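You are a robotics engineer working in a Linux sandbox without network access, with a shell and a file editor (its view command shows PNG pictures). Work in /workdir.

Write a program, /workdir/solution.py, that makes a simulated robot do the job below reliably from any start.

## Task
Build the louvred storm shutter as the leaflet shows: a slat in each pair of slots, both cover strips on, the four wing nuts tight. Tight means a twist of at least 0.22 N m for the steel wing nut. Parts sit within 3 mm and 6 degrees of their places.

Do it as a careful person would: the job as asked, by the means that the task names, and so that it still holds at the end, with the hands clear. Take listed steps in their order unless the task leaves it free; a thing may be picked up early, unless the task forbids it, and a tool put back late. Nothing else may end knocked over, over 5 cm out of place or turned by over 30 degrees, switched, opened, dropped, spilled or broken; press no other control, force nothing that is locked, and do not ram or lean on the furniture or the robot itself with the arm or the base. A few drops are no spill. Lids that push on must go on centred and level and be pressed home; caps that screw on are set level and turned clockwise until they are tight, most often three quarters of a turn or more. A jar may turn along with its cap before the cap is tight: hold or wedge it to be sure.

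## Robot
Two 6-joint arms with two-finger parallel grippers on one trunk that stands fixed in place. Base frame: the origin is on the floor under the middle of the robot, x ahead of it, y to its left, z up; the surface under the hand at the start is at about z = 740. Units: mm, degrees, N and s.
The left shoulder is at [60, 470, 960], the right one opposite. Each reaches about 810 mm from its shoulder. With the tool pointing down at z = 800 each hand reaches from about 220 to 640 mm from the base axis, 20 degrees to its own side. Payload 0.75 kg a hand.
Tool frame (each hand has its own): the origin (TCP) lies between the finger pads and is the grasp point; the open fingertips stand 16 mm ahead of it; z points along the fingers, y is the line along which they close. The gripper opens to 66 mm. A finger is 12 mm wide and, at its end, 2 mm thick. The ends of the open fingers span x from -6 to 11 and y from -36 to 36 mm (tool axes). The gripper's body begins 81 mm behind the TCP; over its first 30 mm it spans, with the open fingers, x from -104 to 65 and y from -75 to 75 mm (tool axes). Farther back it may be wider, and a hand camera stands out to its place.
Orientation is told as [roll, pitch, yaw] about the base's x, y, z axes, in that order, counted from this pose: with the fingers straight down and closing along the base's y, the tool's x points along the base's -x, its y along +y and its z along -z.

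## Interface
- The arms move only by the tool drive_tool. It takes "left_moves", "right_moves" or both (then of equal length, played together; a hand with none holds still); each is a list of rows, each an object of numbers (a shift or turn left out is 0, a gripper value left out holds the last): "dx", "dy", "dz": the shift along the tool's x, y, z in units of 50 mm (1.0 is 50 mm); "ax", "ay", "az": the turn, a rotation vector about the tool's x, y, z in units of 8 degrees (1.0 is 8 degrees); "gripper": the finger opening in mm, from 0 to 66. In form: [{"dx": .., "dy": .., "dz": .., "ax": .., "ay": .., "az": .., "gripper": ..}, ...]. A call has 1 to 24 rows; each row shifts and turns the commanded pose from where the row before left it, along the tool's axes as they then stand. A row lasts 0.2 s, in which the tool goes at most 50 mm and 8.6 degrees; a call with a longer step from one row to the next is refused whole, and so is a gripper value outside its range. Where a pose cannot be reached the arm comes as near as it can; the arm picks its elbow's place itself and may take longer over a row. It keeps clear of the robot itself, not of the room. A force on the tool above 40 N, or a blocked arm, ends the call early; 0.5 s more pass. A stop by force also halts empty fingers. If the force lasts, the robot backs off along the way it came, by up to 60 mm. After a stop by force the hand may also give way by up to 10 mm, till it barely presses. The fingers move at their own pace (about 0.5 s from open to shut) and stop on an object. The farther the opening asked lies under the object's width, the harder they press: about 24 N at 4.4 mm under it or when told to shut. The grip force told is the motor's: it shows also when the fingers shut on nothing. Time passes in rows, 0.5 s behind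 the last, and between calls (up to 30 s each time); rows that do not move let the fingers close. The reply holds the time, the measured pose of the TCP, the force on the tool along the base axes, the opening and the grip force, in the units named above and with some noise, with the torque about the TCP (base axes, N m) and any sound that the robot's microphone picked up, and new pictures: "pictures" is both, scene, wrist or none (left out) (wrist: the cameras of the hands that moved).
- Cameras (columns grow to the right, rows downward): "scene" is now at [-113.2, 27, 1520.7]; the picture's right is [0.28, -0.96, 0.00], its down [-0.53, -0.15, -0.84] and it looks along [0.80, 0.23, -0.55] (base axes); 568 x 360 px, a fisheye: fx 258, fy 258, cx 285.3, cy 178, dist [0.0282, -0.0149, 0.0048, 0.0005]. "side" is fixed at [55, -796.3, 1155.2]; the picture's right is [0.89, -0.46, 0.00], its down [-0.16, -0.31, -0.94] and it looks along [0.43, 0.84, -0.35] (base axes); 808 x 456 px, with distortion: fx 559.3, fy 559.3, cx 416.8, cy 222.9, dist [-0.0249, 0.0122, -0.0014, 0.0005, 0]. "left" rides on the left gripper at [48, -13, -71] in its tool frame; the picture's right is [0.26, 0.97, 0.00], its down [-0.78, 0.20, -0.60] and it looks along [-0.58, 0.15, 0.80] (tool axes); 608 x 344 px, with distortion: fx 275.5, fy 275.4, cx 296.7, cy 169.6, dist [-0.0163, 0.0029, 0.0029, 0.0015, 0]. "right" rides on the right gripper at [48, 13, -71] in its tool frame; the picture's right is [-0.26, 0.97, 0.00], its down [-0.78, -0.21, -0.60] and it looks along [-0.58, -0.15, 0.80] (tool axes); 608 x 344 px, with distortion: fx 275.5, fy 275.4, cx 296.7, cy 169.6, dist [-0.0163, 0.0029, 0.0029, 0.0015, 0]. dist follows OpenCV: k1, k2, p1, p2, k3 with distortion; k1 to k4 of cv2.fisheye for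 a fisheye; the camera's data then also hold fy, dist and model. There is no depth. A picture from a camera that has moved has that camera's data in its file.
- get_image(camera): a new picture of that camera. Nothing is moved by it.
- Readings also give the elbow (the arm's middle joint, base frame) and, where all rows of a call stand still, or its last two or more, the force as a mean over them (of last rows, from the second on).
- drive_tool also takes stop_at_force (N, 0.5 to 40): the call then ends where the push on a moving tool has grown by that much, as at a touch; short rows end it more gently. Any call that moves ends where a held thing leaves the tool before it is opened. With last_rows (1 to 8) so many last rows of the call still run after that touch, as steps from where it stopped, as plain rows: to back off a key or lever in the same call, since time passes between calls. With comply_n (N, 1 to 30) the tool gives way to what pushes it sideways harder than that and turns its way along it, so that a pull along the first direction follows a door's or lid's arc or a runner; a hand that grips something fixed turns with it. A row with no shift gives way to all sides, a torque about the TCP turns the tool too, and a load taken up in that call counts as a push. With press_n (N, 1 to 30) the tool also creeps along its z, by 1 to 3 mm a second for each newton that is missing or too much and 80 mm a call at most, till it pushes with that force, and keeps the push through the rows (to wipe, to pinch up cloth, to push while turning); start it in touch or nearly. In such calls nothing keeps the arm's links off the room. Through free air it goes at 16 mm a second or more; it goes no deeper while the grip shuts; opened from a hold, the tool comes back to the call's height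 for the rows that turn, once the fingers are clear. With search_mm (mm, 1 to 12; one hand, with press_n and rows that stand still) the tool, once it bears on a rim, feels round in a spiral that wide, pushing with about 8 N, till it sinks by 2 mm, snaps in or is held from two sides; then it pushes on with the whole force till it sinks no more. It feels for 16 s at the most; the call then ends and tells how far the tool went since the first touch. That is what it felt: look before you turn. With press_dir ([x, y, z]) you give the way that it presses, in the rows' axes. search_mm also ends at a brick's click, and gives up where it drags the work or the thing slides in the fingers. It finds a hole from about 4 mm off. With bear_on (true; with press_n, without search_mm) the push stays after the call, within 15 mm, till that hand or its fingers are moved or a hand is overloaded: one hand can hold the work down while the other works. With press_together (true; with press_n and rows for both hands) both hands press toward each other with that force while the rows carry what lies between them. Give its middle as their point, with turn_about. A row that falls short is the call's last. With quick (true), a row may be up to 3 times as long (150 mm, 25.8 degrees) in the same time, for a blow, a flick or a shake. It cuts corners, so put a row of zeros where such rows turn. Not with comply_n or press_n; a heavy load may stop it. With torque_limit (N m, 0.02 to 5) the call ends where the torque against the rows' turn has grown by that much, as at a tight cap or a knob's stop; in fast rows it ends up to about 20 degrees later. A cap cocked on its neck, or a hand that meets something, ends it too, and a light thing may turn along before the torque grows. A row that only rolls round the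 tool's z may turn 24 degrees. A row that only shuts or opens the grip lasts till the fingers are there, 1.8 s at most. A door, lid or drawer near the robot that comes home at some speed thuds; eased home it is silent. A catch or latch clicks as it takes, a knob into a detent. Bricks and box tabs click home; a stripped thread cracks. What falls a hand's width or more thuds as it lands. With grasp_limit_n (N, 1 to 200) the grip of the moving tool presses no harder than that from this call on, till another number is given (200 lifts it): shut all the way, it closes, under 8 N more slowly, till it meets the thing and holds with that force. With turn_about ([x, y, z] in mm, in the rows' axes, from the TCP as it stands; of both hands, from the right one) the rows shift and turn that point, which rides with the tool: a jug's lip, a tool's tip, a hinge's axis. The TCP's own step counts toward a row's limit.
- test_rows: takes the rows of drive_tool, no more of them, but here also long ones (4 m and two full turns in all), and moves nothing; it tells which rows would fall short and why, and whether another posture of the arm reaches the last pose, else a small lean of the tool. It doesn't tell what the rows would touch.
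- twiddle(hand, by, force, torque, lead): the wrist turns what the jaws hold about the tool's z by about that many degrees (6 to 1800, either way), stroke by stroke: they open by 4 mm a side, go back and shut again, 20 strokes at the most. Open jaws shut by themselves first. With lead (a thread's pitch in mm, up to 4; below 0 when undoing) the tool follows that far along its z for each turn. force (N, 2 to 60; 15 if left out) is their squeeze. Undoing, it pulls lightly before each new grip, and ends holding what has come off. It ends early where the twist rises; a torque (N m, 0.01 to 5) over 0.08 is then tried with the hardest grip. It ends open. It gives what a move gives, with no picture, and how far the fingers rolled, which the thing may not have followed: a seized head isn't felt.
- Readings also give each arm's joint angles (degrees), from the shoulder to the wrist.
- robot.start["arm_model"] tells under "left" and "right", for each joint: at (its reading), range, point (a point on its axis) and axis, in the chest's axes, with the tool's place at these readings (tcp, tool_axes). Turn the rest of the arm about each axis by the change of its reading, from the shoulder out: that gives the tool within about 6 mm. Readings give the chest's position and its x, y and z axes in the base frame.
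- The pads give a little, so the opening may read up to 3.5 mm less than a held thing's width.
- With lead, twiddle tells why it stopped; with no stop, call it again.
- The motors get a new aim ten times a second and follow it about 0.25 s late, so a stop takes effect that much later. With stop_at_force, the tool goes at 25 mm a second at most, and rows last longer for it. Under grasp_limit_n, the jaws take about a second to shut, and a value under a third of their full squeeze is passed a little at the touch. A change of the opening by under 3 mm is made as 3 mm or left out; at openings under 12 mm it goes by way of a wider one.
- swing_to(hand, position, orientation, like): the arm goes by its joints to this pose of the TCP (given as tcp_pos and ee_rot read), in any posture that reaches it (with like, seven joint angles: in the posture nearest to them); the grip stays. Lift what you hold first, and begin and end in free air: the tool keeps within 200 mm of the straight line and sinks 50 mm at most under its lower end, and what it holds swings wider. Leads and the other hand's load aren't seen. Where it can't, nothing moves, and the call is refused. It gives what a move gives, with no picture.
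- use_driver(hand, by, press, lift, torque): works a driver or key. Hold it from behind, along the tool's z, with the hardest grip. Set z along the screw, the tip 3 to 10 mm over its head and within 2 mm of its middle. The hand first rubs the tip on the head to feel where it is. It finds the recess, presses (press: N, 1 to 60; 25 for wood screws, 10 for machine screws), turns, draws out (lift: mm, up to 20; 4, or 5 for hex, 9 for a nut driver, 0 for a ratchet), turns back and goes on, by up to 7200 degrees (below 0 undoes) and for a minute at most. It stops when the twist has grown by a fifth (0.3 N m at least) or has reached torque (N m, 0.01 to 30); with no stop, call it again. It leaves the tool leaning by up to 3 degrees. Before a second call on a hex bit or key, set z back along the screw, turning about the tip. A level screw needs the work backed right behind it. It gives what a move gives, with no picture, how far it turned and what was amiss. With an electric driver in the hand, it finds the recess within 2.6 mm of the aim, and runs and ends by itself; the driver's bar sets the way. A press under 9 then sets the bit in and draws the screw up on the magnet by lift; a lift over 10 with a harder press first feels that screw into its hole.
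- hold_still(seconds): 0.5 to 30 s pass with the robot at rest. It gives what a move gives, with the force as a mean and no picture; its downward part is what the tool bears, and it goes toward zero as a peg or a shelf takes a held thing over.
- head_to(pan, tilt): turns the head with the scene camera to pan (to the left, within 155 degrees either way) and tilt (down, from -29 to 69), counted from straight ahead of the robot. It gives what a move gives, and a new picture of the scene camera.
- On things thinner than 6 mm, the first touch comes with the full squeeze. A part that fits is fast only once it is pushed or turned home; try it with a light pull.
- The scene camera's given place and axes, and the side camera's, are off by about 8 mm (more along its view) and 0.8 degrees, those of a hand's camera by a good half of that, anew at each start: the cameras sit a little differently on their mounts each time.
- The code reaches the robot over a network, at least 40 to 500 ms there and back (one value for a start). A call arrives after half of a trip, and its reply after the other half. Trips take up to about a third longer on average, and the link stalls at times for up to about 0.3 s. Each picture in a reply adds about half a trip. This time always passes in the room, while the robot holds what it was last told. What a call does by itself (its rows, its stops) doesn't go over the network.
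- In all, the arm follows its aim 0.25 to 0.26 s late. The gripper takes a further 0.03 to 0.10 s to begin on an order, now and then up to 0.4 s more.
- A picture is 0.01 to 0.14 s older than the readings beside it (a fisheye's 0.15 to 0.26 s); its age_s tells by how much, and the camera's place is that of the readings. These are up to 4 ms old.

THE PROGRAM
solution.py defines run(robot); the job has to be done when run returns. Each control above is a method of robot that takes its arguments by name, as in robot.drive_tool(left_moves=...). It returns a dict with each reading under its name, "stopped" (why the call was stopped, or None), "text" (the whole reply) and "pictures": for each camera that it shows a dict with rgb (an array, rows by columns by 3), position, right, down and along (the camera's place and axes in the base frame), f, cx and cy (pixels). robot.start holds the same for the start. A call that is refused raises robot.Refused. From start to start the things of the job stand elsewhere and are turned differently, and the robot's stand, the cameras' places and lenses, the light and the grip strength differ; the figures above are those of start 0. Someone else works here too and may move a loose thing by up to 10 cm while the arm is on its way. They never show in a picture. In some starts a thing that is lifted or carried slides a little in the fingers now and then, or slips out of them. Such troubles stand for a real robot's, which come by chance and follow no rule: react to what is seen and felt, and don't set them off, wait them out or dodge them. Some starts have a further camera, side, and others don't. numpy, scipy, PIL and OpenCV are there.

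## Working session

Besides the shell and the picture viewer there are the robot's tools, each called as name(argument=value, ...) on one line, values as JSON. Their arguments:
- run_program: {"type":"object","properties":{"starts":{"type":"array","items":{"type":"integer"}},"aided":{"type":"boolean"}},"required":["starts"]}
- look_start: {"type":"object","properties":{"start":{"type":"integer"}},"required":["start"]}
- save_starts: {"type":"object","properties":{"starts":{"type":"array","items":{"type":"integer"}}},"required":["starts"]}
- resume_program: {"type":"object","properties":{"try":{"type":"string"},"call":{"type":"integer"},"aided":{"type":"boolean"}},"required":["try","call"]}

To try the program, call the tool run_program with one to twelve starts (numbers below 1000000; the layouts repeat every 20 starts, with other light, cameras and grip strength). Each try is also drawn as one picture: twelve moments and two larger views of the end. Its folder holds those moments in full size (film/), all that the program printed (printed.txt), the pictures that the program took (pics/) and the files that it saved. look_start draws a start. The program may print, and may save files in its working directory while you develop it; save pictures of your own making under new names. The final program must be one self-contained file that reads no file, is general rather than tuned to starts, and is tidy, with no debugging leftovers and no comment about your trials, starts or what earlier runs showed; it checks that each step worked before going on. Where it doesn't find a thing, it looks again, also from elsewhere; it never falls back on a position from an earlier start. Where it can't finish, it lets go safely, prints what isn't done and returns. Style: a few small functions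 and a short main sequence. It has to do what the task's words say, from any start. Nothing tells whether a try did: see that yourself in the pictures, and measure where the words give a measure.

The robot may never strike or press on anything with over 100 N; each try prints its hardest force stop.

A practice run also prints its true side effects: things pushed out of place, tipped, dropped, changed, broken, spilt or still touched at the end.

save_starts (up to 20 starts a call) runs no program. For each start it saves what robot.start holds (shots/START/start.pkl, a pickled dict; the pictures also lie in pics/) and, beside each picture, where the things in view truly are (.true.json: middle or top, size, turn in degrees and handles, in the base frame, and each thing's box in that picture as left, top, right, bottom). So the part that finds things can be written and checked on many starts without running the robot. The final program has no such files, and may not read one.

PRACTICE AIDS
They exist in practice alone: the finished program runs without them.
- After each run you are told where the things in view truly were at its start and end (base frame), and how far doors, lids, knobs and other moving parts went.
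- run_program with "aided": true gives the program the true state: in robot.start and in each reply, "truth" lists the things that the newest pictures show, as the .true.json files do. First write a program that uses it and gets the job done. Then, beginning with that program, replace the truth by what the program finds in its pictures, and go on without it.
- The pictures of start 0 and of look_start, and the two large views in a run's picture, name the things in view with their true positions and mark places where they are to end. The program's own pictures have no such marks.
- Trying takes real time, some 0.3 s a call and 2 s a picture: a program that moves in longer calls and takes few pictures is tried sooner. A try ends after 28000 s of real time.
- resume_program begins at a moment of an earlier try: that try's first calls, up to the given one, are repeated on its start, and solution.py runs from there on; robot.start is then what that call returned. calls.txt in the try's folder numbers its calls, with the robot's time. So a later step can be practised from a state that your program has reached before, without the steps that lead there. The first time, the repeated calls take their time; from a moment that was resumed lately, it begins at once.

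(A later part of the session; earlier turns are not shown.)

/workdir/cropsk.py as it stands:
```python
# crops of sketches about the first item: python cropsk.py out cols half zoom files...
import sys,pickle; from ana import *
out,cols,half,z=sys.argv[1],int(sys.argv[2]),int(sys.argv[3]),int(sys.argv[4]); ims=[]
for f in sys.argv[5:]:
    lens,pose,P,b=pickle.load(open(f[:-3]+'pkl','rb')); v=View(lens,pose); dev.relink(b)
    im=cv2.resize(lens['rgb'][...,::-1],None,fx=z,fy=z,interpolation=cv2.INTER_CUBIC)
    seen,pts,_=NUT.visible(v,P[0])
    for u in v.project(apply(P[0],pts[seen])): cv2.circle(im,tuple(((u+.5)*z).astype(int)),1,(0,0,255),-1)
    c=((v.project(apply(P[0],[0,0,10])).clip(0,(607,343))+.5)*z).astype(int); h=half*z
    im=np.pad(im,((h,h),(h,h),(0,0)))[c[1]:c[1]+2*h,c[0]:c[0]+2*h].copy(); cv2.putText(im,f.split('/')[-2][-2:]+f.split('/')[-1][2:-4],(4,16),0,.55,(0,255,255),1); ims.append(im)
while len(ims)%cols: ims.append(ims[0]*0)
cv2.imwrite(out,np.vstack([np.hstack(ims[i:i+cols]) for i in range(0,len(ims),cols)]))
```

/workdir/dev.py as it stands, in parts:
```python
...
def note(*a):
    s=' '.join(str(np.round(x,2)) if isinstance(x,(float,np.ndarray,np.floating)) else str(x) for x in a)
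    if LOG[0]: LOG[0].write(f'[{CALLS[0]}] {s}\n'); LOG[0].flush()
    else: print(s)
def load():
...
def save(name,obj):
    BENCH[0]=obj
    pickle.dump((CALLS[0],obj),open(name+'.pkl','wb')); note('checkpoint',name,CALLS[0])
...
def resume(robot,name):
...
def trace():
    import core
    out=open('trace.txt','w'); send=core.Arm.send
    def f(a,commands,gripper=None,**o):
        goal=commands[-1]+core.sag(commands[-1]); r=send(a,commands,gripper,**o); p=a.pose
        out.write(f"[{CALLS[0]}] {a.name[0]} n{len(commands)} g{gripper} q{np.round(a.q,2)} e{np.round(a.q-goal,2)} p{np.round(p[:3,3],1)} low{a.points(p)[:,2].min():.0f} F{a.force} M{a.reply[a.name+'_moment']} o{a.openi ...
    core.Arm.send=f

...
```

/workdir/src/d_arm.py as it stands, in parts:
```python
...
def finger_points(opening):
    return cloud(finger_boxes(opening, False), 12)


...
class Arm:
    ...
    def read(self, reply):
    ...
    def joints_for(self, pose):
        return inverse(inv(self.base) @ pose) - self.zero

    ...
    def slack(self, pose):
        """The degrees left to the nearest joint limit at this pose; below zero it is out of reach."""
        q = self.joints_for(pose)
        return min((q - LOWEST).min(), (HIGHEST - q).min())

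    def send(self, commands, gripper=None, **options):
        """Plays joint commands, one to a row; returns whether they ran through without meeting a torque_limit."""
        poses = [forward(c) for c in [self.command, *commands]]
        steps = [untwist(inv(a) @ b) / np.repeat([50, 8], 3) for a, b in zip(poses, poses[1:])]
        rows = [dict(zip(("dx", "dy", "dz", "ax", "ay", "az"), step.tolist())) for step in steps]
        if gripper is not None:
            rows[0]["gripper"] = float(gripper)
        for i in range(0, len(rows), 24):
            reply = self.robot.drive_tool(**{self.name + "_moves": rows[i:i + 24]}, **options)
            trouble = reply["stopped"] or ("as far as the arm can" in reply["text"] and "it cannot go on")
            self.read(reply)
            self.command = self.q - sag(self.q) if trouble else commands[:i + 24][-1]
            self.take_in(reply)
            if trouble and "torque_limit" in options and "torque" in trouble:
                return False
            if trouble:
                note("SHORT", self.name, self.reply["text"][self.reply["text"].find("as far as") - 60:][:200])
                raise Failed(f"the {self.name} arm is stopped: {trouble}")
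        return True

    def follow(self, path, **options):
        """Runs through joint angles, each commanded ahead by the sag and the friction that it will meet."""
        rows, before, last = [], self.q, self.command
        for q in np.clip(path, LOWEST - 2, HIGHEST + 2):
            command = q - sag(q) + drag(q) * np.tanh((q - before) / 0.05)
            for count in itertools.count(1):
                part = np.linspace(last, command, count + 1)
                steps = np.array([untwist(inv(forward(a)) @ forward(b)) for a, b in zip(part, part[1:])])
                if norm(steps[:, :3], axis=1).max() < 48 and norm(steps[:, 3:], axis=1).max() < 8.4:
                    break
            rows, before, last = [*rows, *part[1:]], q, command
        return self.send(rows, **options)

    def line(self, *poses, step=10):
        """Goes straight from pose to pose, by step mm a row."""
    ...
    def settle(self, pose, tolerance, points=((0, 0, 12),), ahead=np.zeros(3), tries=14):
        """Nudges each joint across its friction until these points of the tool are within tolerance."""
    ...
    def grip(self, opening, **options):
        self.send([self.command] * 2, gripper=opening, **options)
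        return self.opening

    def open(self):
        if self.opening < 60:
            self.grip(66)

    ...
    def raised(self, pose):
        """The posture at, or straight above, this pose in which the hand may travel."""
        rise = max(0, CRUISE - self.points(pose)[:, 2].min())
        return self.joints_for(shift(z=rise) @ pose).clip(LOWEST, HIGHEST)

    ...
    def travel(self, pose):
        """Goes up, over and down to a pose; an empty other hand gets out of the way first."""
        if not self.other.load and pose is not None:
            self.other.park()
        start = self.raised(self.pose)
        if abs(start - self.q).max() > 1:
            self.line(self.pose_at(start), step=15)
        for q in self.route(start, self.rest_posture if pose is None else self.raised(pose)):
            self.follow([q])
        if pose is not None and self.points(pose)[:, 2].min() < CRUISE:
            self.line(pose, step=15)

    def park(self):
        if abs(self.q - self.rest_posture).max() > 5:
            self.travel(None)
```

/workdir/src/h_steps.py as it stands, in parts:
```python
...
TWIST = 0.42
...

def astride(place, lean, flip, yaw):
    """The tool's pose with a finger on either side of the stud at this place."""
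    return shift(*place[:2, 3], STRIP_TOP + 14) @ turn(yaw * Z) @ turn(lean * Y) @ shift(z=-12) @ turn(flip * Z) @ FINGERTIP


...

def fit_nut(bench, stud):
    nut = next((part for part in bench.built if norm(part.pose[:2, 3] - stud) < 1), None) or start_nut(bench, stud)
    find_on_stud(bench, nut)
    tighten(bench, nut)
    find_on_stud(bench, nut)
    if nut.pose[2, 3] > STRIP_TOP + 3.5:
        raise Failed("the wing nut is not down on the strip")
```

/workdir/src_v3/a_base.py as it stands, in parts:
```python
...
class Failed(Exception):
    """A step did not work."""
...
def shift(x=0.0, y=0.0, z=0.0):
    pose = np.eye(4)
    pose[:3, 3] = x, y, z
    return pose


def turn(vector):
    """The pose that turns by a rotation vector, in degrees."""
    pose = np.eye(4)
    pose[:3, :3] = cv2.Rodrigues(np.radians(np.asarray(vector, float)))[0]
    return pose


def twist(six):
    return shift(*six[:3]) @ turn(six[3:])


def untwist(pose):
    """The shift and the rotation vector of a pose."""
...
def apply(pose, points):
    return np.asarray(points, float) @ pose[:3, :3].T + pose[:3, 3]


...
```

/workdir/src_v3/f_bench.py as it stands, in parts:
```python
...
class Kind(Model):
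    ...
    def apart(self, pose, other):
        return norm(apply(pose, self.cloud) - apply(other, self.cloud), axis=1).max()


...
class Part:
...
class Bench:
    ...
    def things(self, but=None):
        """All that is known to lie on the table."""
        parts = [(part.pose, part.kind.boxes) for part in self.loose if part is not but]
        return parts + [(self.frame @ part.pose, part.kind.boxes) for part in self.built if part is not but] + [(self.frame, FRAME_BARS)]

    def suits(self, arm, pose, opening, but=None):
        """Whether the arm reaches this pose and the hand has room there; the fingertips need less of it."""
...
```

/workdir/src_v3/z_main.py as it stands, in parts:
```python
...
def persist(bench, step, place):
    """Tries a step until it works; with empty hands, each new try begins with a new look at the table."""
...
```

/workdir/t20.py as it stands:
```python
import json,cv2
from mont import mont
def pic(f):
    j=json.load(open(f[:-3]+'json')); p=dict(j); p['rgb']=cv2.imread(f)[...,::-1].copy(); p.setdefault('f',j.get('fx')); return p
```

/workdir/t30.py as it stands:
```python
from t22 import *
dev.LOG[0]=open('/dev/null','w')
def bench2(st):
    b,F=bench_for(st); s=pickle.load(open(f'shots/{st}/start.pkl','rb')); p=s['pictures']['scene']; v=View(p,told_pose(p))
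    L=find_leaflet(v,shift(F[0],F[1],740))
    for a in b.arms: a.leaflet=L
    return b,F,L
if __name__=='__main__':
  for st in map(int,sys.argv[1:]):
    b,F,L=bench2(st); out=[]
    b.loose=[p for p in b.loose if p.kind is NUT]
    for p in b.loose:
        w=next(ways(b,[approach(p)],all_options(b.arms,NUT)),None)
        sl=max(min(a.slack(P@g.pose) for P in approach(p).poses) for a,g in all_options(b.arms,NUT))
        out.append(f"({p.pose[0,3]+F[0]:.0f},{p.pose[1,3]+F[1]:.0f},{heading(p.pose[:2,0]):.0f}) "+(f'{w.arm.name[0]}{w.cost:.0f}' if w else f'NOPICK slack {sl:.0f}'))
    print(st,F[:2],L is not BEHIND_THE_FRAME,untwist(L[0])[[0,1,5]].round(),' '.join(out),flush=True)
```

```bash
cd /workdir && export OMP_NUM_THREADS=1 OPENBLAS_NUM_THREADS=1 && python - <<'EOF'
s=open('src/h_steps.py').read()
i,j=s.index('def astride'),s.index('def fit_nut')
new='''def astride(place, lean, flip, yaw, roll=0):
    """The tool's pose with a finger on either side of the stud at this place; a leaning tool rises as it rolls."""
    rise = 10 * np.sin(np.radians(lean)) * np.sin(np.radians(roll))
    return shift(*place[:2, 3], STRIP_TOP + 14 + rise) @ turn(yaw * Z) @ turn(lean * Y) @ turn((flip - roll) * Z) @ shift(z=-12) @ FINGERTIP


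def arc_for(bench, nut):
    """The arm that can swing farthest round a nut, and its tool's poses, 2 degrees apart. A short swing ends in a roll."""
    found, place = [], bench.frame @ nut.pose
    for arm, lean, flip in itertools.product(bench.arms, (0, 12, 22, 30, 36, 41, 46), (0, 180)):
        first, before = None, None
        for yaw in range(360, -360, -6):
            pose = astride(place, lean, flip, yaw)
            if not (arm.slack(pose) > 1.5 and bench.suits(arm, pose, 54, nut)):
                first = None
            elif first is None or abs(arm.joints_for(pose) - before).max() > 25:
                first = yaw
            elif arm.slack(astride(place, lean, flip, yaw, roll := np.clip(130 + yaw - first, 0, 56))) > 0.5:
                found.append((min(first - yaw, 280) - lean / 2 + min(arm.slack(pose), 20) / 4, arm, lean, flip, first, yaw, roll))
            before = arm.joints_for(pose)
    if not found:
        raise Failed("no hand can turn the wing nut")
    _, arm, lean, flip, first, last, roll = max(found, key=lambda item: item[0])
    note("arc", arm.name, lean, flip, first, last, roll)
    return arm, [astride(place, lean, flip, max(yaw, last), max(0, last - yaw)) for yaw in range(first, last - roll - 1, -2)]


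def stroke(arm, arc):
    """Pinches the nut and turns it along the arc, step by step once it resists; returns the steps made and the greatest twist."""
    arm.settle(arc[0], 1.5, tries=4)
    arm.grip(0)
    note("pinch", untwist(inv(arc[0]) @ arm.pose), arm.opening, arm.torque, arm.force)
    step, most = 0, 0
    while step < len(arc) - 3 and most < TWIST:
        step += 1
        if arm.torque < 0.15:
            arm.follow([arm.joints_for(pose) for pose in arc[step + 1::3]], torque_limit=0.12)
            step = max(step + 1, np.argmax([np.trace(pose[:3, :3].T @ arm.pose[:3, :3]) for pose in arc]))
        else:
            arm.follow([arm.joints_for(arc[step])])
        most = max(most, arm.torque)
        note("  swing", step, untwist(inv(arc[step]) @ arm.pose), arm.opening, arm.grip_force, arm.torque, arm.force)
    arm.grip(arm.opening + 8)
    arm.line(arc[step] @ shift(z=-25))
    return step, most


def tighten(bench, nut):
    """Turns a nut down, stroke by stroke, until it resists with the twist that is wanted."""
    (arm, arc), step = arc_for(bench, nut), 0
    arm.grip(54)
    arm.travel(arc[0] @ shift(z=-40))
    arm.settle(arc[0] @ shift(z=-40), 2)
    for _ in range(40):
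        arm.follow([arm.joints_for(pose @ shift(z=-25)) for pose in [*arc[step:0:-4], arc[0]]], gripper=54)
        arm.line(arc[0], step=6)
        step, most = stroke(arm, arc)
        if most >= TWIST:
            return
    raise Failed("the wing nut does not get tight")


'''
open('src/h_steps.py','w').write(s[:i]+new+s[j:])
EOF
cat > t34.py <<'EOF'
from t30 import *
dev.LOG[0]=None
for st in map(int,sys.argv[1:]):
    b,F,L=bench2(st); b.loose=[]; t=time.time()
    b.built=[Part(SLAT,shift(0,s,23.3)@turn(45*X)) for s in SLOTS]+[Part(STRIP,shift(x,0,FRAME_TOP)@turn(90*Z)) for x in (108,-108)]
    for s in STUDS[:2]:
        n=Part(NUT,shift(*s,62.5)); b.built.append(n)
        arm,arc=arc_for(b,n)
        print('   ',st,F[:2],len(arc),'slack',np.round([min(arm.slack(p@shift(z=z)) for p in arc) for z in (0,-25,-40)],1),'low',round(min(apply(p,finger_points(26))[:,2].min() for p in arc),1),'body',round(min(gap(apply(p,BODY_POINTS),b.things(n)+[L]) for p in arc)),f'{time.time()-t:.0f}s',flush=True)
EOF
(python t34.py 0 1 2 3 6 > /tmp/a1.txt &  python t34.py 7 10 12 19 > /tmp/a2.txt; wait); cat /tmp/a1.txt /tmp/a2.txt | grep -v leaflet
```

```text
arc left 0 0 144 -186 0
    0 [490.0, 100.0] 166 slack [ 3.1  1.5 -2.6] low 57.3 body 35 2s
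arc right 46 180 252 186 56
    0 [490.0, 100.0] 62 slack [4.  1.8 0.8] low 55.9 body 29 3s
arc left 0 0 138 -144 0
    1 [440.0, 100.0] 142 slack [7. 7. 7.] low 57.3 body 53 2s
arc right 41 180 276 174 28
    1 [440.0, 100.0] 66 slack [2.  3.9 3.6] low 55.8 body 37 4s
arc left 46 180 174 114 56
    2 [540.0, -50.0] 59 slack [1.5 3.9 2.7] low 55.9 body 30 1s
arc right 36 180 258 156 28
    2 [540.0, -50.0] 66 slack [ 3.6  8.3 10.7] low 55.6 body 42 2s
arc left 0 0 138 -186 0
    3 [440.0, 50.0] 163 slack [2.5 2.5 2.5] low 57.3 body 56 2s
arc right 30 180 282 156 4
    3 [440.0, 50.0] 66 slack [4.7 7.9 9.5] low 56.2 body 27 4s
arc left 46 180 174 108 56
    6 [490.0, -100.0] 62 slack [4.  1.8 0.8] low 55.9 body 30 1s
arc right 0 0 192 -138 0
    6 [490.0, -100.0] 166 slack [ 4.3  1.5 -2.6] low 57.3 body 35 3s
arc left 41 180 -174 -276 28
    7 [440.0, -100.0] 66 slack [2.  3.9 3.6] low 55.8 body 37 1s
arc right 0 0 192 -90 0
    7 [440.0, -100.0] 142 slack [7.2 7.2 7.2] low 57.3 body 76 4s
arc left 22 180 222 78 0
    10 [490.0, 50.0] 73 slack [2.5 4.  3. ] low 56.3 body 58 1s
arc right 41 180 264 168 34
    10 [490.0, 50.0] 66 slack [3.4 5.1 4.7] low 55.7 body 37 2s
arc left 12 180 228 60 0
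    12 [440.0, 0.0] 85 slack [ 3.4  0.7 -3.3] low 56.5 body 70 2s
arc right 12 180 300 132 0
    12 [440.0, 0.0] 85 slack [ 3.4  0.7 -3.3] low 56.5 body 56 4s
arc left 36 180 204 102 28
    19 [540.0, 50.0] 66 slack [ 3.6  8.3 10.7] low 55.6 body 42 1s
arc right 46 180 246 186 56
    19 [540.0, 50.0] 59 slack [1.5 3.9 2.7] low 55.9 body 29 2s
```

```bash
cd /workdir && cp solution.py drv_all.py && cat > solution.py <<'EOF'
import sys,pickle,traceback; sys.path.insert(0,'/workdir')
import dev; from dev import note,sketch
c=dev.load(); from core import *
def run(robot):
    name='prepare'
    try:
        robot,b,d=dev.resume(robot,'strip1'); dev.trace()
        for name,f,p in [(f'nut{i}',fit_nut,s) for i,s in enumerate(STUDS[:3])]:
            persist(b,f,p); dev.save(name,b)
        for a in b.arms: a.park()
        print('done')
    except Exception: note(traceback.format_exc()); print('EXCEPTION',name)
EOF
grep checkpoint runs/022_start2/log.txt
```

```text
[166] checkpoint surveyed 166
[223] checkpoint strip0 223
[281] checkpoint strip1 281
[405] checkpoint nut0 405
```

resume_program(try="022_start2", call=281)

```text
start 2: the program ran to its end; ended at 1001 s after 421 calls; force stops 1, the hardest at 42 N; side effects: sh nut2 is still touched; sh nut3 is still touched; picture: runs/025_start2/film.png
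truly, at the start (base frame, mm): white louvre slat middle [509.0, 407.0, 772.0], turned -101.0 degrees; white louvre slat middle [504.0, 380.0, 772.0], turned -101.0 degrees; white louvre slat middle [498.0, 354.0, 772.0], turned -101.0 degrees; white louvre slat middle [493.0, 327.0, 772.0], turned -101.0 degrees; white louvre slat middle [488.0, 301.0, 772.0], turned -101.0 degrees; white louvre slat middle [482.0, 274.0, 772.0], turned -101.0 degrees; white louvre slat middle [477.0, 248.0, 772.0], turned -101.0 degrees; white louvre slat middle [471.0, 222.0, 772.0], turned -101.0 degrees; yellow cover strip middle [535.0, -300.0, 746.0], turned 0.0 degrees; yellow cover strip middle [514.0, -362.0, 746.0], turned 2.0 degrees; steel wing nut middle [621.0, -447.0, 750.0], turned 29.0 degrees; steel wing nut middle [483.0, -260.0, 750.0], turned -178.0 degrees; steel wing nut middle [508.0, -580.0, 750.0], turned 113.0 degrees; steel wing nut middle [553.0, -462.0, 750.0], turned -67.0 degrees; wooden slat holder middle [490.0, 314.0, 751.0], turned -101.0 degrees; teal shutter frame middle [540.0, -50.0, 772.0], turned -90.0 degrees
truly, at the end (base frame, mm): white louvre slat middle [509.0, 407.0, 772.0], turned -101.0 degrees; white louvre slat middle [504.0, 380.0, 772.0], turned -101.0 degrees; white louvre slat middle [498.0, 354.0, 772.0], turned -101.0 degrees; white louvre slat middle [493.0, 327.0, 772.0], turned -101.0 degrees; white louvre slat middle [488.0, 301.0, 772.0], turned -101.0 degrees; white louvre slat middle [482.0, 274.0, 772.0], turned -101.0 degrees; white louvre slat middle [477.0, 248.0, 772.0], turned -101.0 degrees; white louvre slat middle [471.0, 222.0, 772.0], turned -101.0 degrees; yellow cover strip middle [649.0, -46.0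, 804.0], turned 91.0 degrees; yellow cover strip middle [434.0, -50.0, 792.0], turned -89.0 degrees; steel wing nut middle [621.0, -447.0, 750.0], turned 29.0 degrees; steel wing nut middle [483.0, -260.0, 750.0], turned -178.0 degrees; steel wing nut middle [646.0, 73.0, 827.0], turned -157.0 degrees; steel wing nut middle [645.0, 70.0, 841.0], turned -21.0 degrees; teal shutter frame middle [542.0, -48.0, 780.0], turned -89.0 degrees; leaflet middle [872.0, 4.0, 873.0], turned -95.0 degrees
EXCEPTION nut0
```

```bash
cd /workdir && cut -c1-200 runs/025_start2/log.txt | head -150
```

```text
[281] resumed /workdir/runs/022_start2/strip1.pkl
[285] last look wing nut [ 0.42  0.01 -0.   -0.   -0.   -0.03] 66 1.0 1.0 grip [-15.   0.  10.   0.  -0. 180.] 0.37
[293] down [ 1.09 -0.7  -3.11  0.1   0.25  0.05] [ 0.5 -0.4  0.5]
[297] grip wing nut right [ 0.4  -0.34 -0.7   0.01  0.15  0.05] 2.5 32.9 [0.1 0.1 0.6]
[307] hold wing nut right [-0.8   0.    1.87 -0.77 -0.62  0.1 ] 86 1.0 1.0
[312] laid [ 0.37  0.99 -0.25  0.15  0.12 -0.32] [1.1 0.9 4.2]
[318] last look wing nut [-1.22  0.68 -0.   -0.   -0.    0.55] 56 1.0 1.0 grip [-14.1    0.     7.13   0.   -35.    -0.  ] 3.57
[326] down [ 1.34 -0.26 -0.46 -0.04  0.42  0.14] [0.  1.5 1.3]
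[331] grip wing nut left [ 0.38  0.19  0.1  -0.06  0.12  0.14] 2.5 33.3 [-1.   0.1  0.9]
[346] hold wing nut left [ 0.79  0.29  0.51 -0.69 -1.01 -0.28] 93 0.87 0.95
[347] frame [-0.5   0.45  0.03  0.   -0.    0.03] 141 0.0
[362] mouth None False [ 0.75  0.19  0.16 -0.3  -0.19  0.15]
[363] carry [ 1.08  0.84  3.11 -0.04 -0.39  0.04] [-1.5  0.5  4. ]
[364] carry [-0.35  0.89  2.05  0.19  0.05  0.2 ] [-5.6  2.9  2.1]
[365] carry [-0.74  0.59 -5.98  0.01  0.23 -0.03] [ 5.2 -3.4 -5.6]
[365] pull 0.97 62.06
[366] carry [-0.04  0.17  0.05 -0.08 -0.11 -0.05] [ 5.6 -4.3 -0.3]
[376] frame [-0.47  0.36  0.06 -0.    0.    0.1 ] 106 0.39
[376] on stud [-0.79 -0.08  1.02 -0.6  -0.23 -1.2 ] 63.52 132 1.0 1.0
[376] arc left 46 180 174 120 56
[384] pinch [-0.79 -0.06  1.14  0.26 -0.22 -0.11] 15.5 -0.02 [0.  0.4 2. ]
[385] STOP drive_tool stopped in row 17 (left hand): the torque grew by the amount asked; the commanded pose is now the measured one
[385]   swing 46 [-1.99 -3.01  2.12  0.02 -0.43  0.41] 16.2 33.2 -0.16 [ 0.9 -0.2  1.3]
[386] STOP drive_tool stopped in row 3 (left hand): the torque grew by the amount asked; the commanded pose is now the measured one
[386]   swing 48 [-2.61 -3.03  2.17  0.37 -0.1  -2.09] 16.2 33.3 -0.08 [ 0.  -1.6 -2.8]
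[387] STOP drive_tool stopped in row 2 (left hand): the torque grew by the amount asked; the commanded pose is now the measured one
[387]   swing 50 [-3.17 -3.26  2.4   0.17 -0.56 -3.7 ] 16.2 32.6 -0.08 [ 3.4 -2.  -2.9]
[388] STOP drive_tool stopped in row 2 (left hand): the torque grew by the amount asked; the commanded pose is now the measured one
[388]   swing 52 [-5.94 -3.03  2.99  0.17 -0.48 -5.7 ] 15.0 32.3 -0.09 [ 2.6 -1.9  0.5]
[389] STOP drive_tool stopped in row 2 (left hand): the torque grew by the amount asked; the commanded pose is now the measured one
[389]   swing 54 [-10.68  -1.15   2.71   0.13  -0.93  -8.54] 7.5 33.2 -0.02 [ 0.9 -0.2  1.9]
[395] pinch [ 0.08  0.42  0.27 -0.07  0.3  -0.18] 15.5 0.06 [ 0.7 -3.1  2.7]
[396] STOP drive_tool stopped in row 17 (left hand): the torque grew by the amount asked; the commanded pose is now the measured one
[396]   swing 47 [ 0.19 -2.37  0.41  0.45 -0.27 -0.19] 17.0 32.7 0.04 [-1.3  0.7 -0.3]
[397] STOP drive_tool stopped in row 2 (left hand): the torque grew by the amount asked; the commanded pose is now the measured one
[397]   swing 49 [ 0.29 -2.34  0.61  0.53 -0.27 -3.48] 17.0 33.0 -0.1 [1.1 0.7 0.1]
[398] STOP drive_tool stopped in row 2 (left hand): the torque grew by the amount asked; the commanded pose is now the measured one
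[398]   swing 51 [ 0.15 -2.44  0.54  0.61 -0.38 -6.24] 17.2 32.6 -0.09 [ 0.5 -1.1 -0.7]
[399] STOP drive_tool stopped in row 2 (left hand): the torque grew by the amount asked; the commanded pose is now the measured one
[399]   swing 53 [ 0.06 -2.39  0.65  0.46 -0.46 -9.59] 17.2 32.5 -0.01 [ 0.8 -1.1  0.6]
[405] pinch [-0.55 -0.1   0.61  0.18  0.18 -0.32] 31.5 0.01 [ 4.4 -4.3  0.2]
[406] STOP drive_tool stopped in row 3 (left hand): the torque grew by the amount asked; the commanded pose is now the measured one
[406]   swing 5 [ 0.44  0.32 -0.16  0.77  0.31  0.35] 31.0 33.1 -0.13 [-3.6  1.7 -0.2]
[407] STOP drive_tool stopped in row 4 (left hand): the torque grew by the amount asked; the commanded pose is now the measured one
[407]   swing 11 [0.3  0.27 0.27 0.53 0.1  0.18] 30.0 31.5 -0.09 [-3.   3.7 -0.9]
[408] STOP drive_tool stopped in row 9 (left hand): the torque grew by the amount asked; the commanded pose is now the measured one
[408]   swing 35 [ 0.45 -0.46  0.27  0.    0.   -0.49] 15.5 33.2 -0.08 [-1.3  0.   1. ]
[409] STOP drive_tool stopped in row 3 (left hand): the torque grew by the amount asked; the commanded pose is now the measured one
[409]   swing 37 [ 0.32 -0.37  0.57  0.05 -0.07 -3.45] 15.5 33.4 -0.1 [0.1 0.3 0.6]
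[410] STOP drive_tool stopped in row 2 (left hand): the torque grew by the amount asked; the commanded pose is now the measured one
[410]   swing 39 [-0.25 -0.24  0.67  0.11 -0.36 -6.08] 15.5 32.8 -0.09 [2.3 0.1 1.6]
[411] STOP drive_tool stopped in row 2 (left hand): the torque grew by the amount asked; the commanded pose is now the measured one
[411]   swing 41 [ 0.1  -0.25  1.02  0.01 -0.35 -9.39] 15.5 33.0 -0.08 [1.7 0.1 0.6]
[412] STOP drive_tool stopped in row 2 (left hand): the torque grew by the amount asked; the commanded pose is now the measured one
[412]   swing 43 [  0.02  -0.31   1.22   0.17  -0.43 -11.93] 15.8 32.8 -0.08 [ 0.9 -0.1  2.7]
[413] STOP drive_tool stopped in row 2 (left hand): the torque grew by the amount asked; the commanded pose is now the measured one
[413]   swing 45 [ -0.19  -0.23   1.58   0.04  -0.65 -14.92] 15.8 33.3 -0.06 [ 1.3 -0.3  2.3]
[414] STOP drive_tool stopped in row 2 (left hand): the torque grew by the amount asked; the commanded pose is now the measured one
[414]   swing 47 [ -0.37  -0.2    1.7    0.09  -0.63 -18.12] 16.0 32.8 -0.11 [ 2.2 -0.1  0. ]
[415] STOP drive_tool stopped in row 2 (left hand): the torque grew by the amount asked; the commanded pose is now the measured one
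[415]   swing 49 [ -0.32  -0.12   2.09  -0.02  -0.55 -21.14] 16.0 33.0 -0.07 [ 0.7 -0.2  1.8]
[416] STOP drive_tool stopped in row 2 (left hand): the torque grew by the amount asked; the commanded pose is now the measured one
[416]   swing 51 [ -0.28  -0.41   1.95   0.13  -0.65 -24.44] 16.0 33.1 -0.1 [0.2 0.2 1.4]
[417] STOP drive_tool stopped in row 2 (left hand): the torque grew by the amount asked; the commanded pose is now the measured one
[417]   swing 53 [ -0.64  -0.32   2.22   0.1   -0.55 -27.59] 16.0 32.8 -0.02 [-0.8  0.2  0.1]
[424] pinch [ 0.13  0.32 -0.07 -0.04  0.2  -0.05] 33.8 0.02 [ 0.   1.2 -0.1]
[425] STOP drive_tool stopped in row 18 (left hand): the held thing left the tool; the commanded pose is now the measured one
[425] SHORT left ing left the tool; the commanded pose is now the measured one
[425] FAILED fit_nut (108, 120) the left arm is stopped: stopped in row 18 (left hand): the held thing left the tool; the commanded pose is now the measured one
[427] STOP drive_tool stopped in row 7 (left hand): the held thing left the tool; the commanded pose is now the measured one
[427] SOUND None thud
[427] SHORT left ing left the tool; the commanded pose is now the measured one
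[427] FAILED fit_nut (108, 120) the left arm is stopped: stopped in row 7 (left hand): the held thing left the tool; the commanded pose is now the measured one
[497] frame [-0.45 -0.6  -0.02  0.    0.    0.07] 72 0.07
[497] on stud [ 0.43 -0.1  -0.28  0.28  0.11 71.24] 63.22 61 0.35 0.49
[501] frame [-0.33  0.53  0.07 -0.   -0.    0.09] 72 0.07
[501] on stud [ 0.57 -0.29 -0.14  0.36  0.08 68.99] 63.36 59 0.35 0.47
[506] frame [-0.42  0.53  0.01 -0.    0.    0.08] 63 0.1
[506] on stud [ 1.29 -0.28 -0.82  0.52  0.4  62.75] 62.68 63 0.47 0.5
[506] FAILED fit_nut (108, 120) the wing nut is not on its stud
[572] last look wing nut [ 0.29 -0.22 -0.   -0.   -0.   -0.5 ] 66 1.0 1.0 grip [-15.   0.  10.   0.  -0. 180.] 0.45
[576] down [ 0.58  0.07  0.77 -0.27 -0.09  0.39] [ 0.2 -0.9  0.4]
[583] grip wing nut right [ 0.11  0.63 -0.74 -0.18  0.02 -0.01] 2.5 32.9 [1.3 0.7 0.1]
[593] hold wing nut right [-0.77 -0.27  1.11 -0.15  2.68  0.11] 60 0.89 0.94
[596] laid [ 0.25  1.53  0.94  0.15  0.14 -0.17] [0.3 0.8 5.5]
[602] last look wing nut [-0.75 -0.64  0.    0.   -0.    0.69] 53 0.9 0.95 grip [-14.1    0.     7.13   0.   -35.    -0.  ] 3.57
[605] down [ 0.4  -0.95  2.06  0.1  -0.09 -0.02] [-0.1 -0.5  0.7]
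[612] grip wing nut left [-0.11 -0.73  0.22  0.02  0.12 -0.02] 2.5 32.7 [ 0.2 -1.6 -1. ]
[624] hold wing nut left [ 1.66  0.19 -0.01 -0.71 -5.06 -0.34] 90 0.83 0.89
[626] frame [-0.3   0.5   0.07  0.01 -0.   -0.09] 85 0.22
[641] mouth None False [ 7.59 -1.19 17.18 -0.66 -2.36 -0.13]
[642] carry [ 7.51 -1.09 23.11 -0.65 -2.46 -0.11] [ 0.3  0.5 30.2]
[643] carry [ 7.63  0.22 22.45 -0.09 -2.58  0.82] [-3.2  1.9 25.6]
[644] carry [ 7.3   0.24 13.47 -0.19 -2.29  0.63] [ 4.9 -2.6 23.7]
[644] pull 0.02 82.46
[659] mouth None False [ 4.5   0.16 15.15 -0.27 -1.43  0.  ]
[660] STOP drive_tool stopped in row 11 (left hand): the force on the tool passed its limit at 42 N (the readings are from after the stop); the commanded pose is now the measured one
[660] SHORT left m after the stop); the commanded pose is now the measured one
[660] FAILED fit_nut (108, 120) the left arm is stopped: stopped in row 11 (left hand): the force on the tool passed its limit at 42 N (the readings are from after the stop); the commanded pose is now
[669] hold wing nut left [-0.36 -0.38 -6.93  0.06 -3.78  0.07] 41 0.42 0.47
[673] hold wing nut left [ 0.15 -0.37 -6.56 -0.04 -5.09  0.07] 43 0.48 0.48
[676] hold wing nut left [ 0.07  0.24 -6.58 -0.25 -3.9  -0.04] 45 0.51 0.51
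[679] hold wing nut left [ 2.77 -1.41  5.31  0.87  0.01  0.19] 40 0.38 0.42
[679] FAILED fit_nut (108, 120) the wing nut is not to be seen in the hand
[690] hold wing nut left [-2.79 -0.88  1.9   0.68 -1.07  0.1 ] 50 0.46 0.47
[693] hold wing nut left [ 2.91 -0.27  5.53 -0.21 -0.78 -0.05] 47 0.49 0.51
[697] hold wing nut left [ 2.12  2.33 -6.21 -1.58 -5.03 -0.73] 41 0.49 0.54
[701] hold wing nut left [ 1.12  1.02 -6.16 -0.65 -5.56 -0.48] 52 0.55 0.61
[702] frame [-0.8   0.14 -0.03 -0.   -0.   -0.17] 78 0.16
[702] FAILED fit_nut (108, 120) there is no place to lay the wing nut for another grip
[702] Traceback (most recent call last):
  File "solution.py", line 9, in run
    persist(b,f,p); dev.save(name,b)
    ~~~~~~~^^^^^^^
  File "/workdir/src/z_main.py", line 21, in persist
    return step(bench, place)
  File "/workdir/src/h_steps.py", line 212, in fit_nut
    nut = next((part for part in bench.built if norm(part.pose[:2, 3] - stud) < 1), None) or start_nut(bench, stud)
                                                                                             ~~~~~~~~~^^^^^^^^^^^^^
  File "/workdir/src/h_steps.py", line 111, in start_nut
    arm, (start, mouth, _) = line_up(bench, NUT, nut_paths(stud))
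                             ~~~~~~~^^^^^^^^^^^^^^^^^^^^^^^^^^^^^
  File "/workdir/src/g_handling.py", line 214, in line_up
    way = bring(bench, kind, paths)
  File "/workdir/src/g_handling.py", line 207, in bring
    put_down(bench, arm, relays(bench, kind, good))
    ~~~~~~~~^^^^^^^^^^^^^^^^^^^^^^^^^^^^^^^^^^^^^^^
  File "/workdir/src/g_handling.py", line 171, in put_down
    raise Failed(f"there is no place to lay the {part.kind.name} for another grip")
core.Failed: there is no place to lay the wing nut for another grip
```

```bash
cd /workdir && python - <<'EOF'
def sub(f,a,b):
    s=open(f).read(); assert s.count(a)==1,(f,a); open(f,'w').write(s.replace(a,b))
sub('src/d_arm.py','''        """Plays joint commands, one to a row; returns whether they ran through without meeting a torque_limit."""''','''        """Plays joint commands, one to a row. A torque_limit ends them early, and so does a nut that turns in the fingers."""''')
sub('src/d_arm.py','''            if trouble and "torque_limit" in options and "torque" in trouble:
                return False
''','''            if trouble and not self.load and ("torque" in trouble or "held thing" in trouble):
                return
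''')
sub('src/d_arm.py','''is stopped: {trouble}")
        return True
''','''is stopped: {trouble}")
''')
sub('src/d_arm.py','''        return self.send(rows, **options)''','''        self.send(rows, **options)''')
sub('src/d_arm.py','''        start = self.raised(self.pose)
''','''        if not self.load and self.grip_force > 5 and self.opening > 1:
            self.grip(min(66, self.opening + 12))
        start = self.raised(self.pose)
''')
s=open('src/h_steps.py').read()
i,j=s.index('    step, most = 0, 0\n'),s.index('    arm.grip(arm.opening + 8)')
s=s[:i]+'''    step, most = 0, 0
    while step < len(arc) - 2 and most < TWIST:
        step += 2
        arm.follow([arm.joints_for(arc[step])])
        most = max(most, arm.torque)
        note("  step", step, untwist(inv(arc[step]) @ arm.pose), arm.opening, arm.grip_force, arm.torque, arm.force, arm.reply[arm.name + "_moment"])
        if arm.torque < 0.15:
            arm.follow([arm.joints_for(pose) for pose in arc[step + 2::3]], torque_limit=0.25)
            step = max(step, np.argmax([np.trace(pose[:3, :3].T @ arm.pose[:3, :3]) for pose in arc]))
            note("  swing", step, untwist(inv(arc[step]) @ arm.pose), arm.opening, arm.grip_force, arm.torque, arm.force)
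'''+s[j:]
open('src/h_steps.py','w').write(s)
EOF
```

```text
(no output)
```

resume_program(try="022_start2", call=281)

```text
start 2: the program ran to its end; ended at 661 s after 138 calls; force stops 0; side effects: sh nut2 is still touched; picture: runs/026_start2/film.png
truly, at the start (base frame, mm): white louvre slat middle [509.0, 407.0, 772.0], turned -101.0 degrees; white louvre slat middle [504.0, 380.0, 772.0], turned -101.0 degrees; white louvre slat middle [498.0, 354.0, 772.0], turned -101.0 degrees; white louvre slat middle [493.0, 327.0, 772.0], turned -101.0 degrees; white louvre slat middle [488.0, 301.0, 772.0], turned -101.0 degrees; white louvre slat middle [482.0, 274.0, 772.0], turned -101.0 degrees; white louvre slat middle [477.0, 248.0, 772.0], turned -101.0 degrees; white louvre slat middle [471.0, 222.0, 772.0], turned -101.0 degrees; yellow cover strip middle [535.0, -300.0, 746.0], turned 0.0 degrees; yellow cover strip middle [514.0, -362.0, 746.0], turned 2.0 degrees; steel wing nut middle [621.0, -447.0, 750.0], turned 29.0 degrees; steel wing nut middle [483.0, -260.0, 750.0], turned -178.0 degrees; steel wing nut middle [508.0, -580.0, 750.0], turned 113.0 degrees; steel wing nut middle [553.0, -462.0, 750.0], turned -67.0 degrees; wooden slat holder middle [490.0, 314.0, 751.0], turned -101.0 degrees; teal shutter frame middle [540.0, -50.0, 772.0], turned -90.0 degrees
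truly, at the end (base frame, mm): white louvre slat middle [509.0, 407.0, 772.0], turned -101.0 degrees; white louvre slat middle [504.0, 380.0, 772.0], turned -101.0 degrees; white louvre slat middle [498.0, 354.0, 772.0], turned -101.0 degrees; white louvre slat middle [493.0, 327.0, 772.0], turned -101.0 degrees; white louvre slat middle [488.0, 301.0, 772.0], turned -101.0 degrees; white louvre slat middle [482.0, 274.0, 772.0], turned -101.0 degrees; white louvre slat middle [477.0, 248.0, 772.0], turned -101.0 degrees; white louvre slat middle [471.0, 222.0, 772.0], turned -101.0 degrees; yellow cover strip middle [649.0, -50.0, 790.0], turned 90.0 degrees; yellow cover strip middle [431.0, -51.0, 790.0], turned -90.0 degrees; steel wing nut middle [621.0, -447.0, 750.0], turned 29.0 degrees; steel wing nut middle [483.0, -260.0, 750.0], turned -178.0 degrees; steel wing nut middle [428.0, -86.0, 828.0], turned 139.0 degrees; steel wing nut middle [553.0, -462.0, 750.0], turned -67.0 degrees; teal shutter frame middle [540.0, -50.0, 772.0], turned -90.0 degrees; wooden slat holder middle [490.0, 314.0, 751.0], turned -101.0 degrees
EXCEPTION nut0
```

```bash
cd /workdir && cut -c1-200 runs/026_start2/log.txt | head -70; python cropsk.py v/a.png 4 60 3 $(ls runs/026_start2/sk*.jpg | sed -n 3,14p)
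```

```text
[281] resumed /workdir/runs/022_start2/strip1.pkl
[285] last look wing nut [ 0.6  -0.11 -0.   -0.   -0.    0.09] 66 1.0 1.0 grip [-15.   0.  10.   0.  -0. 180.] 0.37
[291] down [-0.14 -1.6  -3.69  0.41 -0.13  0.38] [-0.1 -0.2  2.1]
[298] grip wing nut right [ 0.02  0.29  0.13 -0.09 -0.05  0.27] 2.5 32.6 [ 1.9 -0.8 -0.6]
[308] hold wing nut right [-0.64 -0.89 13.58  0.28 -4.52 -0.25] 51 0.39 0.45
[311] hold wing nut right [ 3.98 -1.46 11.25  0.15 -3.73 -0.36] 41 0.37 0.41
[315] hold wing nut right [-4.03 -0.33  9.34 -0.05 -4.25 -0.07] 24 0.24 0.34
[320] hold wing nut right [-2.18 -1.55 12.97  0.57 -4.82 -0.33] 24 0.24 0.38
[320] FAILED fit_nut (108, 120) the wing nut is not to be seen in the hand
[329] hold wing nut right [ 0.83 -0.95 11.84  0.22 -4.04 -0.24] 27 0.29 0.37
[332] hold wing nut right [-2.84 -0.32  6.79 -0.04 -3.58 -0.13] 21 0.28 0.33
[335] hold wing nut right [-2.61 -0.41  6.26  0.04 -1.63 -0.09] 30 0.27 0.33
[338] hold wing nut right [-0.9  -0.5   7.78  0.15 -1.71 -0.09] 30 0.26 0.3
[338] FAILED fit_nut (108, 120) the wing nut is not to be seen in the hand
[348] hold wing nut right [ 0.07 -0.13  1.   -0.02 -1.38 -0.06] 26 0.17 0.33
[352] hold wing nut right [-11.97  -0.22   8.48  -0.29  -2.86  -0.02] 27 0.35 0.41
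[357] hold wing nut right [ 7.46 -1.22 10.62  0.24 -1.22 -0.29] 36 0.23 0.35
[361] hold wing nut right [-2.57 -0.15  5.81  0.12 -1.45 -0.  ] 28 0.3 0.31
[361] FAILED fit_nut (108, 120) the wing nut is not to be seen in the hand
[370] hold wing nut right [ 1.01 -0.22 11.82 -0.11 -3.95 -0.01] 33 0.33 0.34
[375] hold wing nut right [-2.02 -0.01  7.42 -0.04 -2.3  -0.08] 32 0.35 0.37
[379] hold wing nut right [ 0.18 -0.81 11.99  0.06 -4.78 -0.22] 37 0.32 0.34
[382] hold wing nut right [-1.91 -0.69  8.56  0.09 -2.55 -0.19] 18 0.24 0.25
[382] FAILED fit_nut (108, 120) the wing nut is not to be seen in the hand
[392] hold wing nut right [-0.09 -0.28 11.23  0.16 -4.8  -0.05] 37 0.3 0.37
[395] hold wing nut right [-1.16 -1.64 13.81  0.9  -4.37 -0.38] 49 0.39 0.44
[398] hold wing nut right [ 1.79 -0.42 10.86  0.08 -3.75 -0.09] 26 0.29 0.32
[401] hold wing nut right [-1.89  0.2   0.17 -0.06  0.4   0.13] 23 0.33 0.37
[401] FAILED fit_nut (108, 120) the wing nut is not to be seen in the hand
[410] hold wing nut right [ 6.32 -1.12 11.24 -0.06 -3.48 -0.25] 48 0.39 0.39
[413] hold wing nut right [-3.87 -0.59 13.83  0.22 -5.52 -0.11] 42 0.33 0.37
[416] hold wing nut right [-1.8  -0.82 12.16  0.22 -4.85 -0.25] 35 0.3 0.32
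[419] hold wing nut right [ 2.29 -0.83 10.69  0.36 -4.02 -0.16] 31 0.29 0.29
[419] FAILED fit_nut (108, 120) the wing nut is not to be seen in the hand
[419] Traceback (most recent call last):
  File "solution.py", line 9, in run
    persist(b,f,p); dev.save(name,b)
    ~~~~~~~^^^^^^^
  File "/workdir/src/z_main.py", line 21, in persist
    return step(bench, place)
  File "/workdir/src/h_steps.py", line 212, in fit_nut
    nut = next((part for part in bench.built if norm(part.pose[:2, 3] - stud) < 1), None) or start_nut(bench, stud)
                                                                                             ~~~~~~~~~^^^^^^^^^^^^^
  File "/workdir/src/h_steps.py", line 111, in start_nut
    arm, (start, mouth, _) = line_up(bench, NUT, nut_paths(stud))
                             ~~~~~~~^^^^^^^^^^^^^^^^^^^^^^^^^^^^^
  File "/workdir/src/g_handling.py", line 214, in line_up
    way = bring(bench, kind, paths)
  File "/workdir/src/g_handling.py", line 207, in bring
    put_down(bench, arm, relays(bench, kind, good))
    ~~~~~~~~^^^^^^^^^^^^^^^^^^^^^^^^^^^^^^^^^^^^^^^
  File "/workdir/src/g_handling.py", line 174, in put_down
    check_hold(bench, arm)
    ~~~~~~~~~~^^^^^^^^^^^^
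  File "/workdir/src/g_handling.py", line 117, in check_hold
    raise Failed(f"the {part.kind.name} is not to be seen in the hand")
core.Failed: the wing nut is not to be seen in the hand
```

View /workdir/v/a.png

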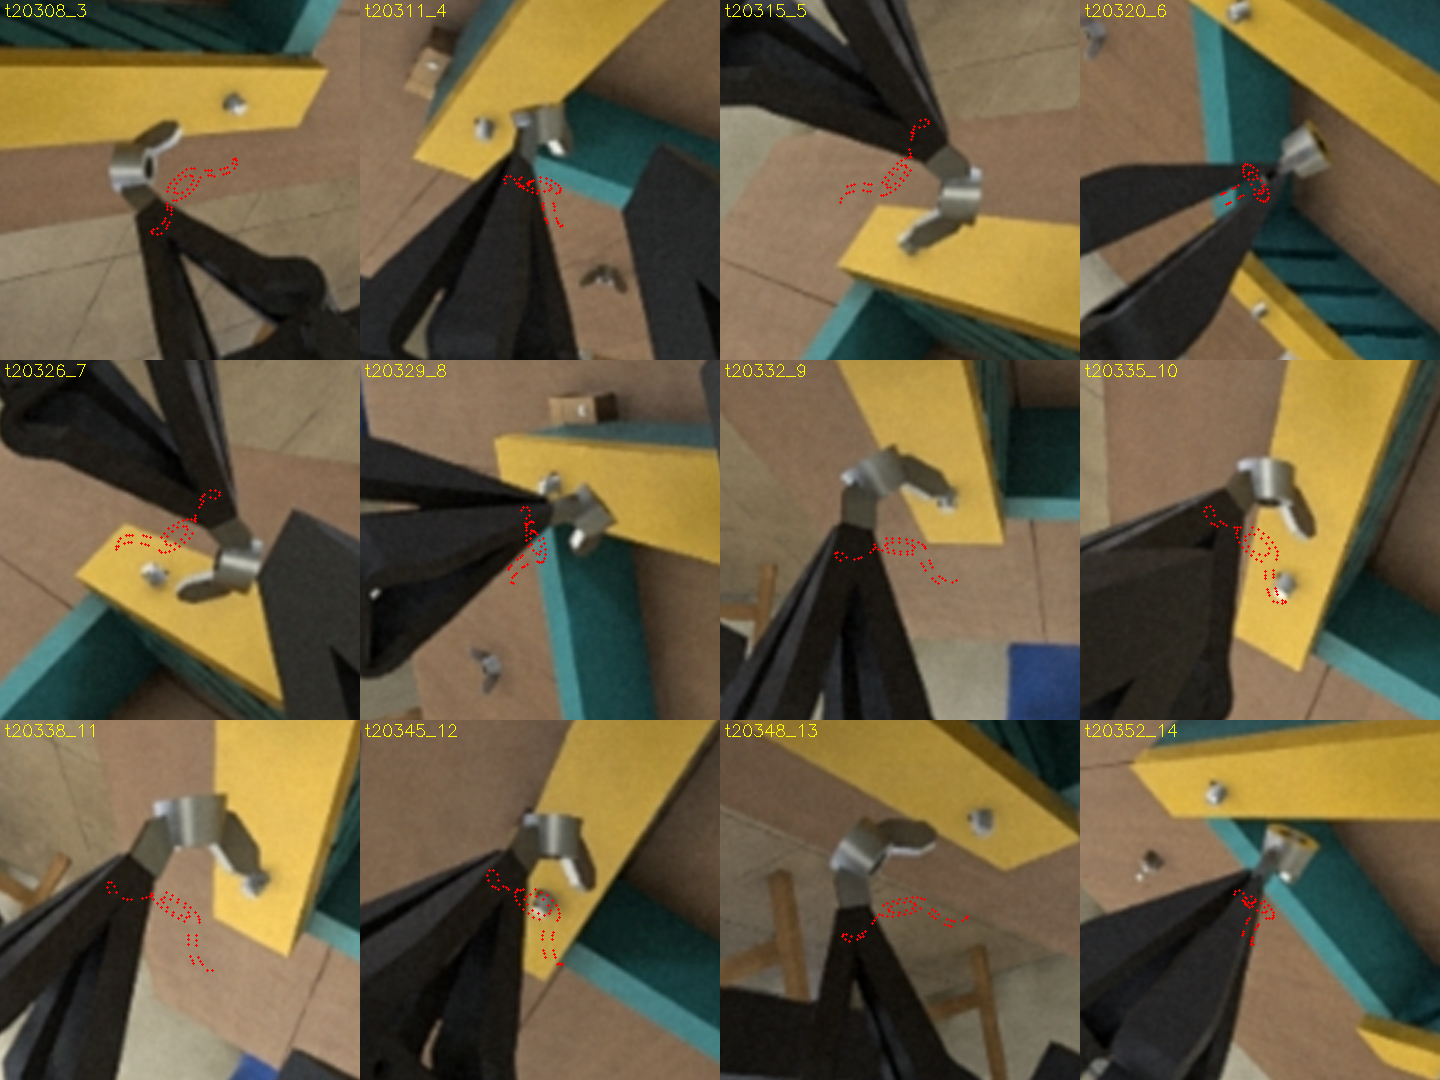

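```bash
cd /workdir && cat ana.py; grep -l "detect" t*.py; for f in $(grep -l "detect" t*.py | tail -2); do echo "== $f"; cat $f; done
```

```text
# offline helpers: views of a finished run in the calibrated world
import dev,pickle,glob,re,os,sys; c=dev.load(); from core import *
from t20 import pic
import numpy as np
def bench_at(run,name):
    n,b=dev.restore(f'{run}/{name}.pkl'); return dev.relink(b)
def nominal(run,arm):
    st=int(run.split('start')[-1])%20
    class R: start=pickle.load(open(f'shots/{st}/start.pkl','rb'))
    return Arm(R,arm.name).mount
def view_of(run,b,f):
    arm=b.left if 'left' in f else b.right; p=pic(f if '/' in f else f'{run}/pics/{f}')
    q=inverse(inv(arm.shoulder)@told_pose(p)@inv(nominal(run,arm)))
    return View(p,arm.pose_at(q)@arm.mount)
def q_at(run,call,side):
    q=None
    for l in open(f'{run}/trace.txt'):
        m=re.match(r'\[(\d+)\] (.) .*? q\[(.*?)\]',l)
        if int(m[1])<=call and m[2]==side: q=np.array(m[3].split(),float)
    return q
def pics_by_call(run):
    calls=[int(l.split()[0]) for l in open(f'{run}/calls.txt') if 'get_image' in l]
    files=sorted([f for f in glob.glob(f'{run}/pics/*.png') if ('left' in f or 'right' in f) and not os.path.basename(f).startswith('000')],key=lambda f:int(os.path.basename(f).split('_')[0]))
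    return dict(zip(calls[::-1],files[::-1]))
def shots(run,pattern='*'):
    out=[]
    for f in sorted(glob.glob(f'{run}/sk{pattern}.pkl')):
        lens,pose,P,b=pickle.load(open(f,'rb')); out.append((f.split('/')[-1][:-4],masked(View(lens,pose),b),P,dev.relink(b)))
    return out
def viewer(v,b): return min(b.arms,key=lambda a:norm((a.pose@a.mount-v.pose)[:3,3]))
def masked(v,b):
    a=viewer(v,b); v.all_black=v.covered.copy()
    v.covered&=cv2.dilate(v.outline([(a.pose,finger_boxes(a.opening)),*a.other.shape()]),np.ones((17,17))); return v
t17.py
== t17.py
import time,sys,glob,re
import dev,pickle; c=dev.load(); from core import *
from truth import truth
from mont import mont
verbose='-v' in sys.argv
peaks=[]
c.note=lambda *a: peaks.append(a)
ims=[]
for d in [a for a in sys.argv[1:] if a[0]!='-']:
    st=int(re.search(r'start(\d+)',d).group(1)); n,b=dev.restore(d+'/swept.pkl'); views=[View(*v) for v in pickle.load(open(d+'/views.pkl','rb'))]
    T=truth(st); out=[]
    for a in b.arms: a.leaflet=BEHIND_THE_FRAME
    peaks.clear(); lf=b.detect(views,LEAFLET); print('   ',[(round(p[2],2),p[3].round()[[0,1,5]].tolist(),round(p[5],2)) for p in peaks[:3]])
    if lf: b.left.leaflet=(lf[0].pose,LEAFLET_BOXES)
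    for k in(SLAT,STRIP,NUT):
        t=time.time(); peaks.clear(); ps=b.detect(views,k); b.loose+=ps; tt=[x for x in T if k.name.split()[-1] in x[0] and 'holder' not in x[0]]
        errs=[min((norm(x[1][:2]-p.pose[:2,3]),abs(wrap(heading(p.pose[:3,0])-x[2],180))) for x in tt) for p in ps]
        good=[p for p in peaks if min(norm(x[1][:2]-p[3][:2]) for x in tt)<4]; bad=[p for p in peaks if min(norm(x[1][:2]-p[3][:2]) for x in tt)>=4]
        out.append(f"{k.name[-4:]} {len(ps)}/{len(tt)} err {np.max(errs,0).round(1) if errs else ''} good>={min([p[2]*p[5] for p in good],default=0):.2f} bad<={max([p[2]*p[5] for p in bad],default=0):.2f} {time.time()-t:.0f}s")
        if verbose:
            for p in peaks: dev.note(*p)
    print(st,' | '.join(out))
```

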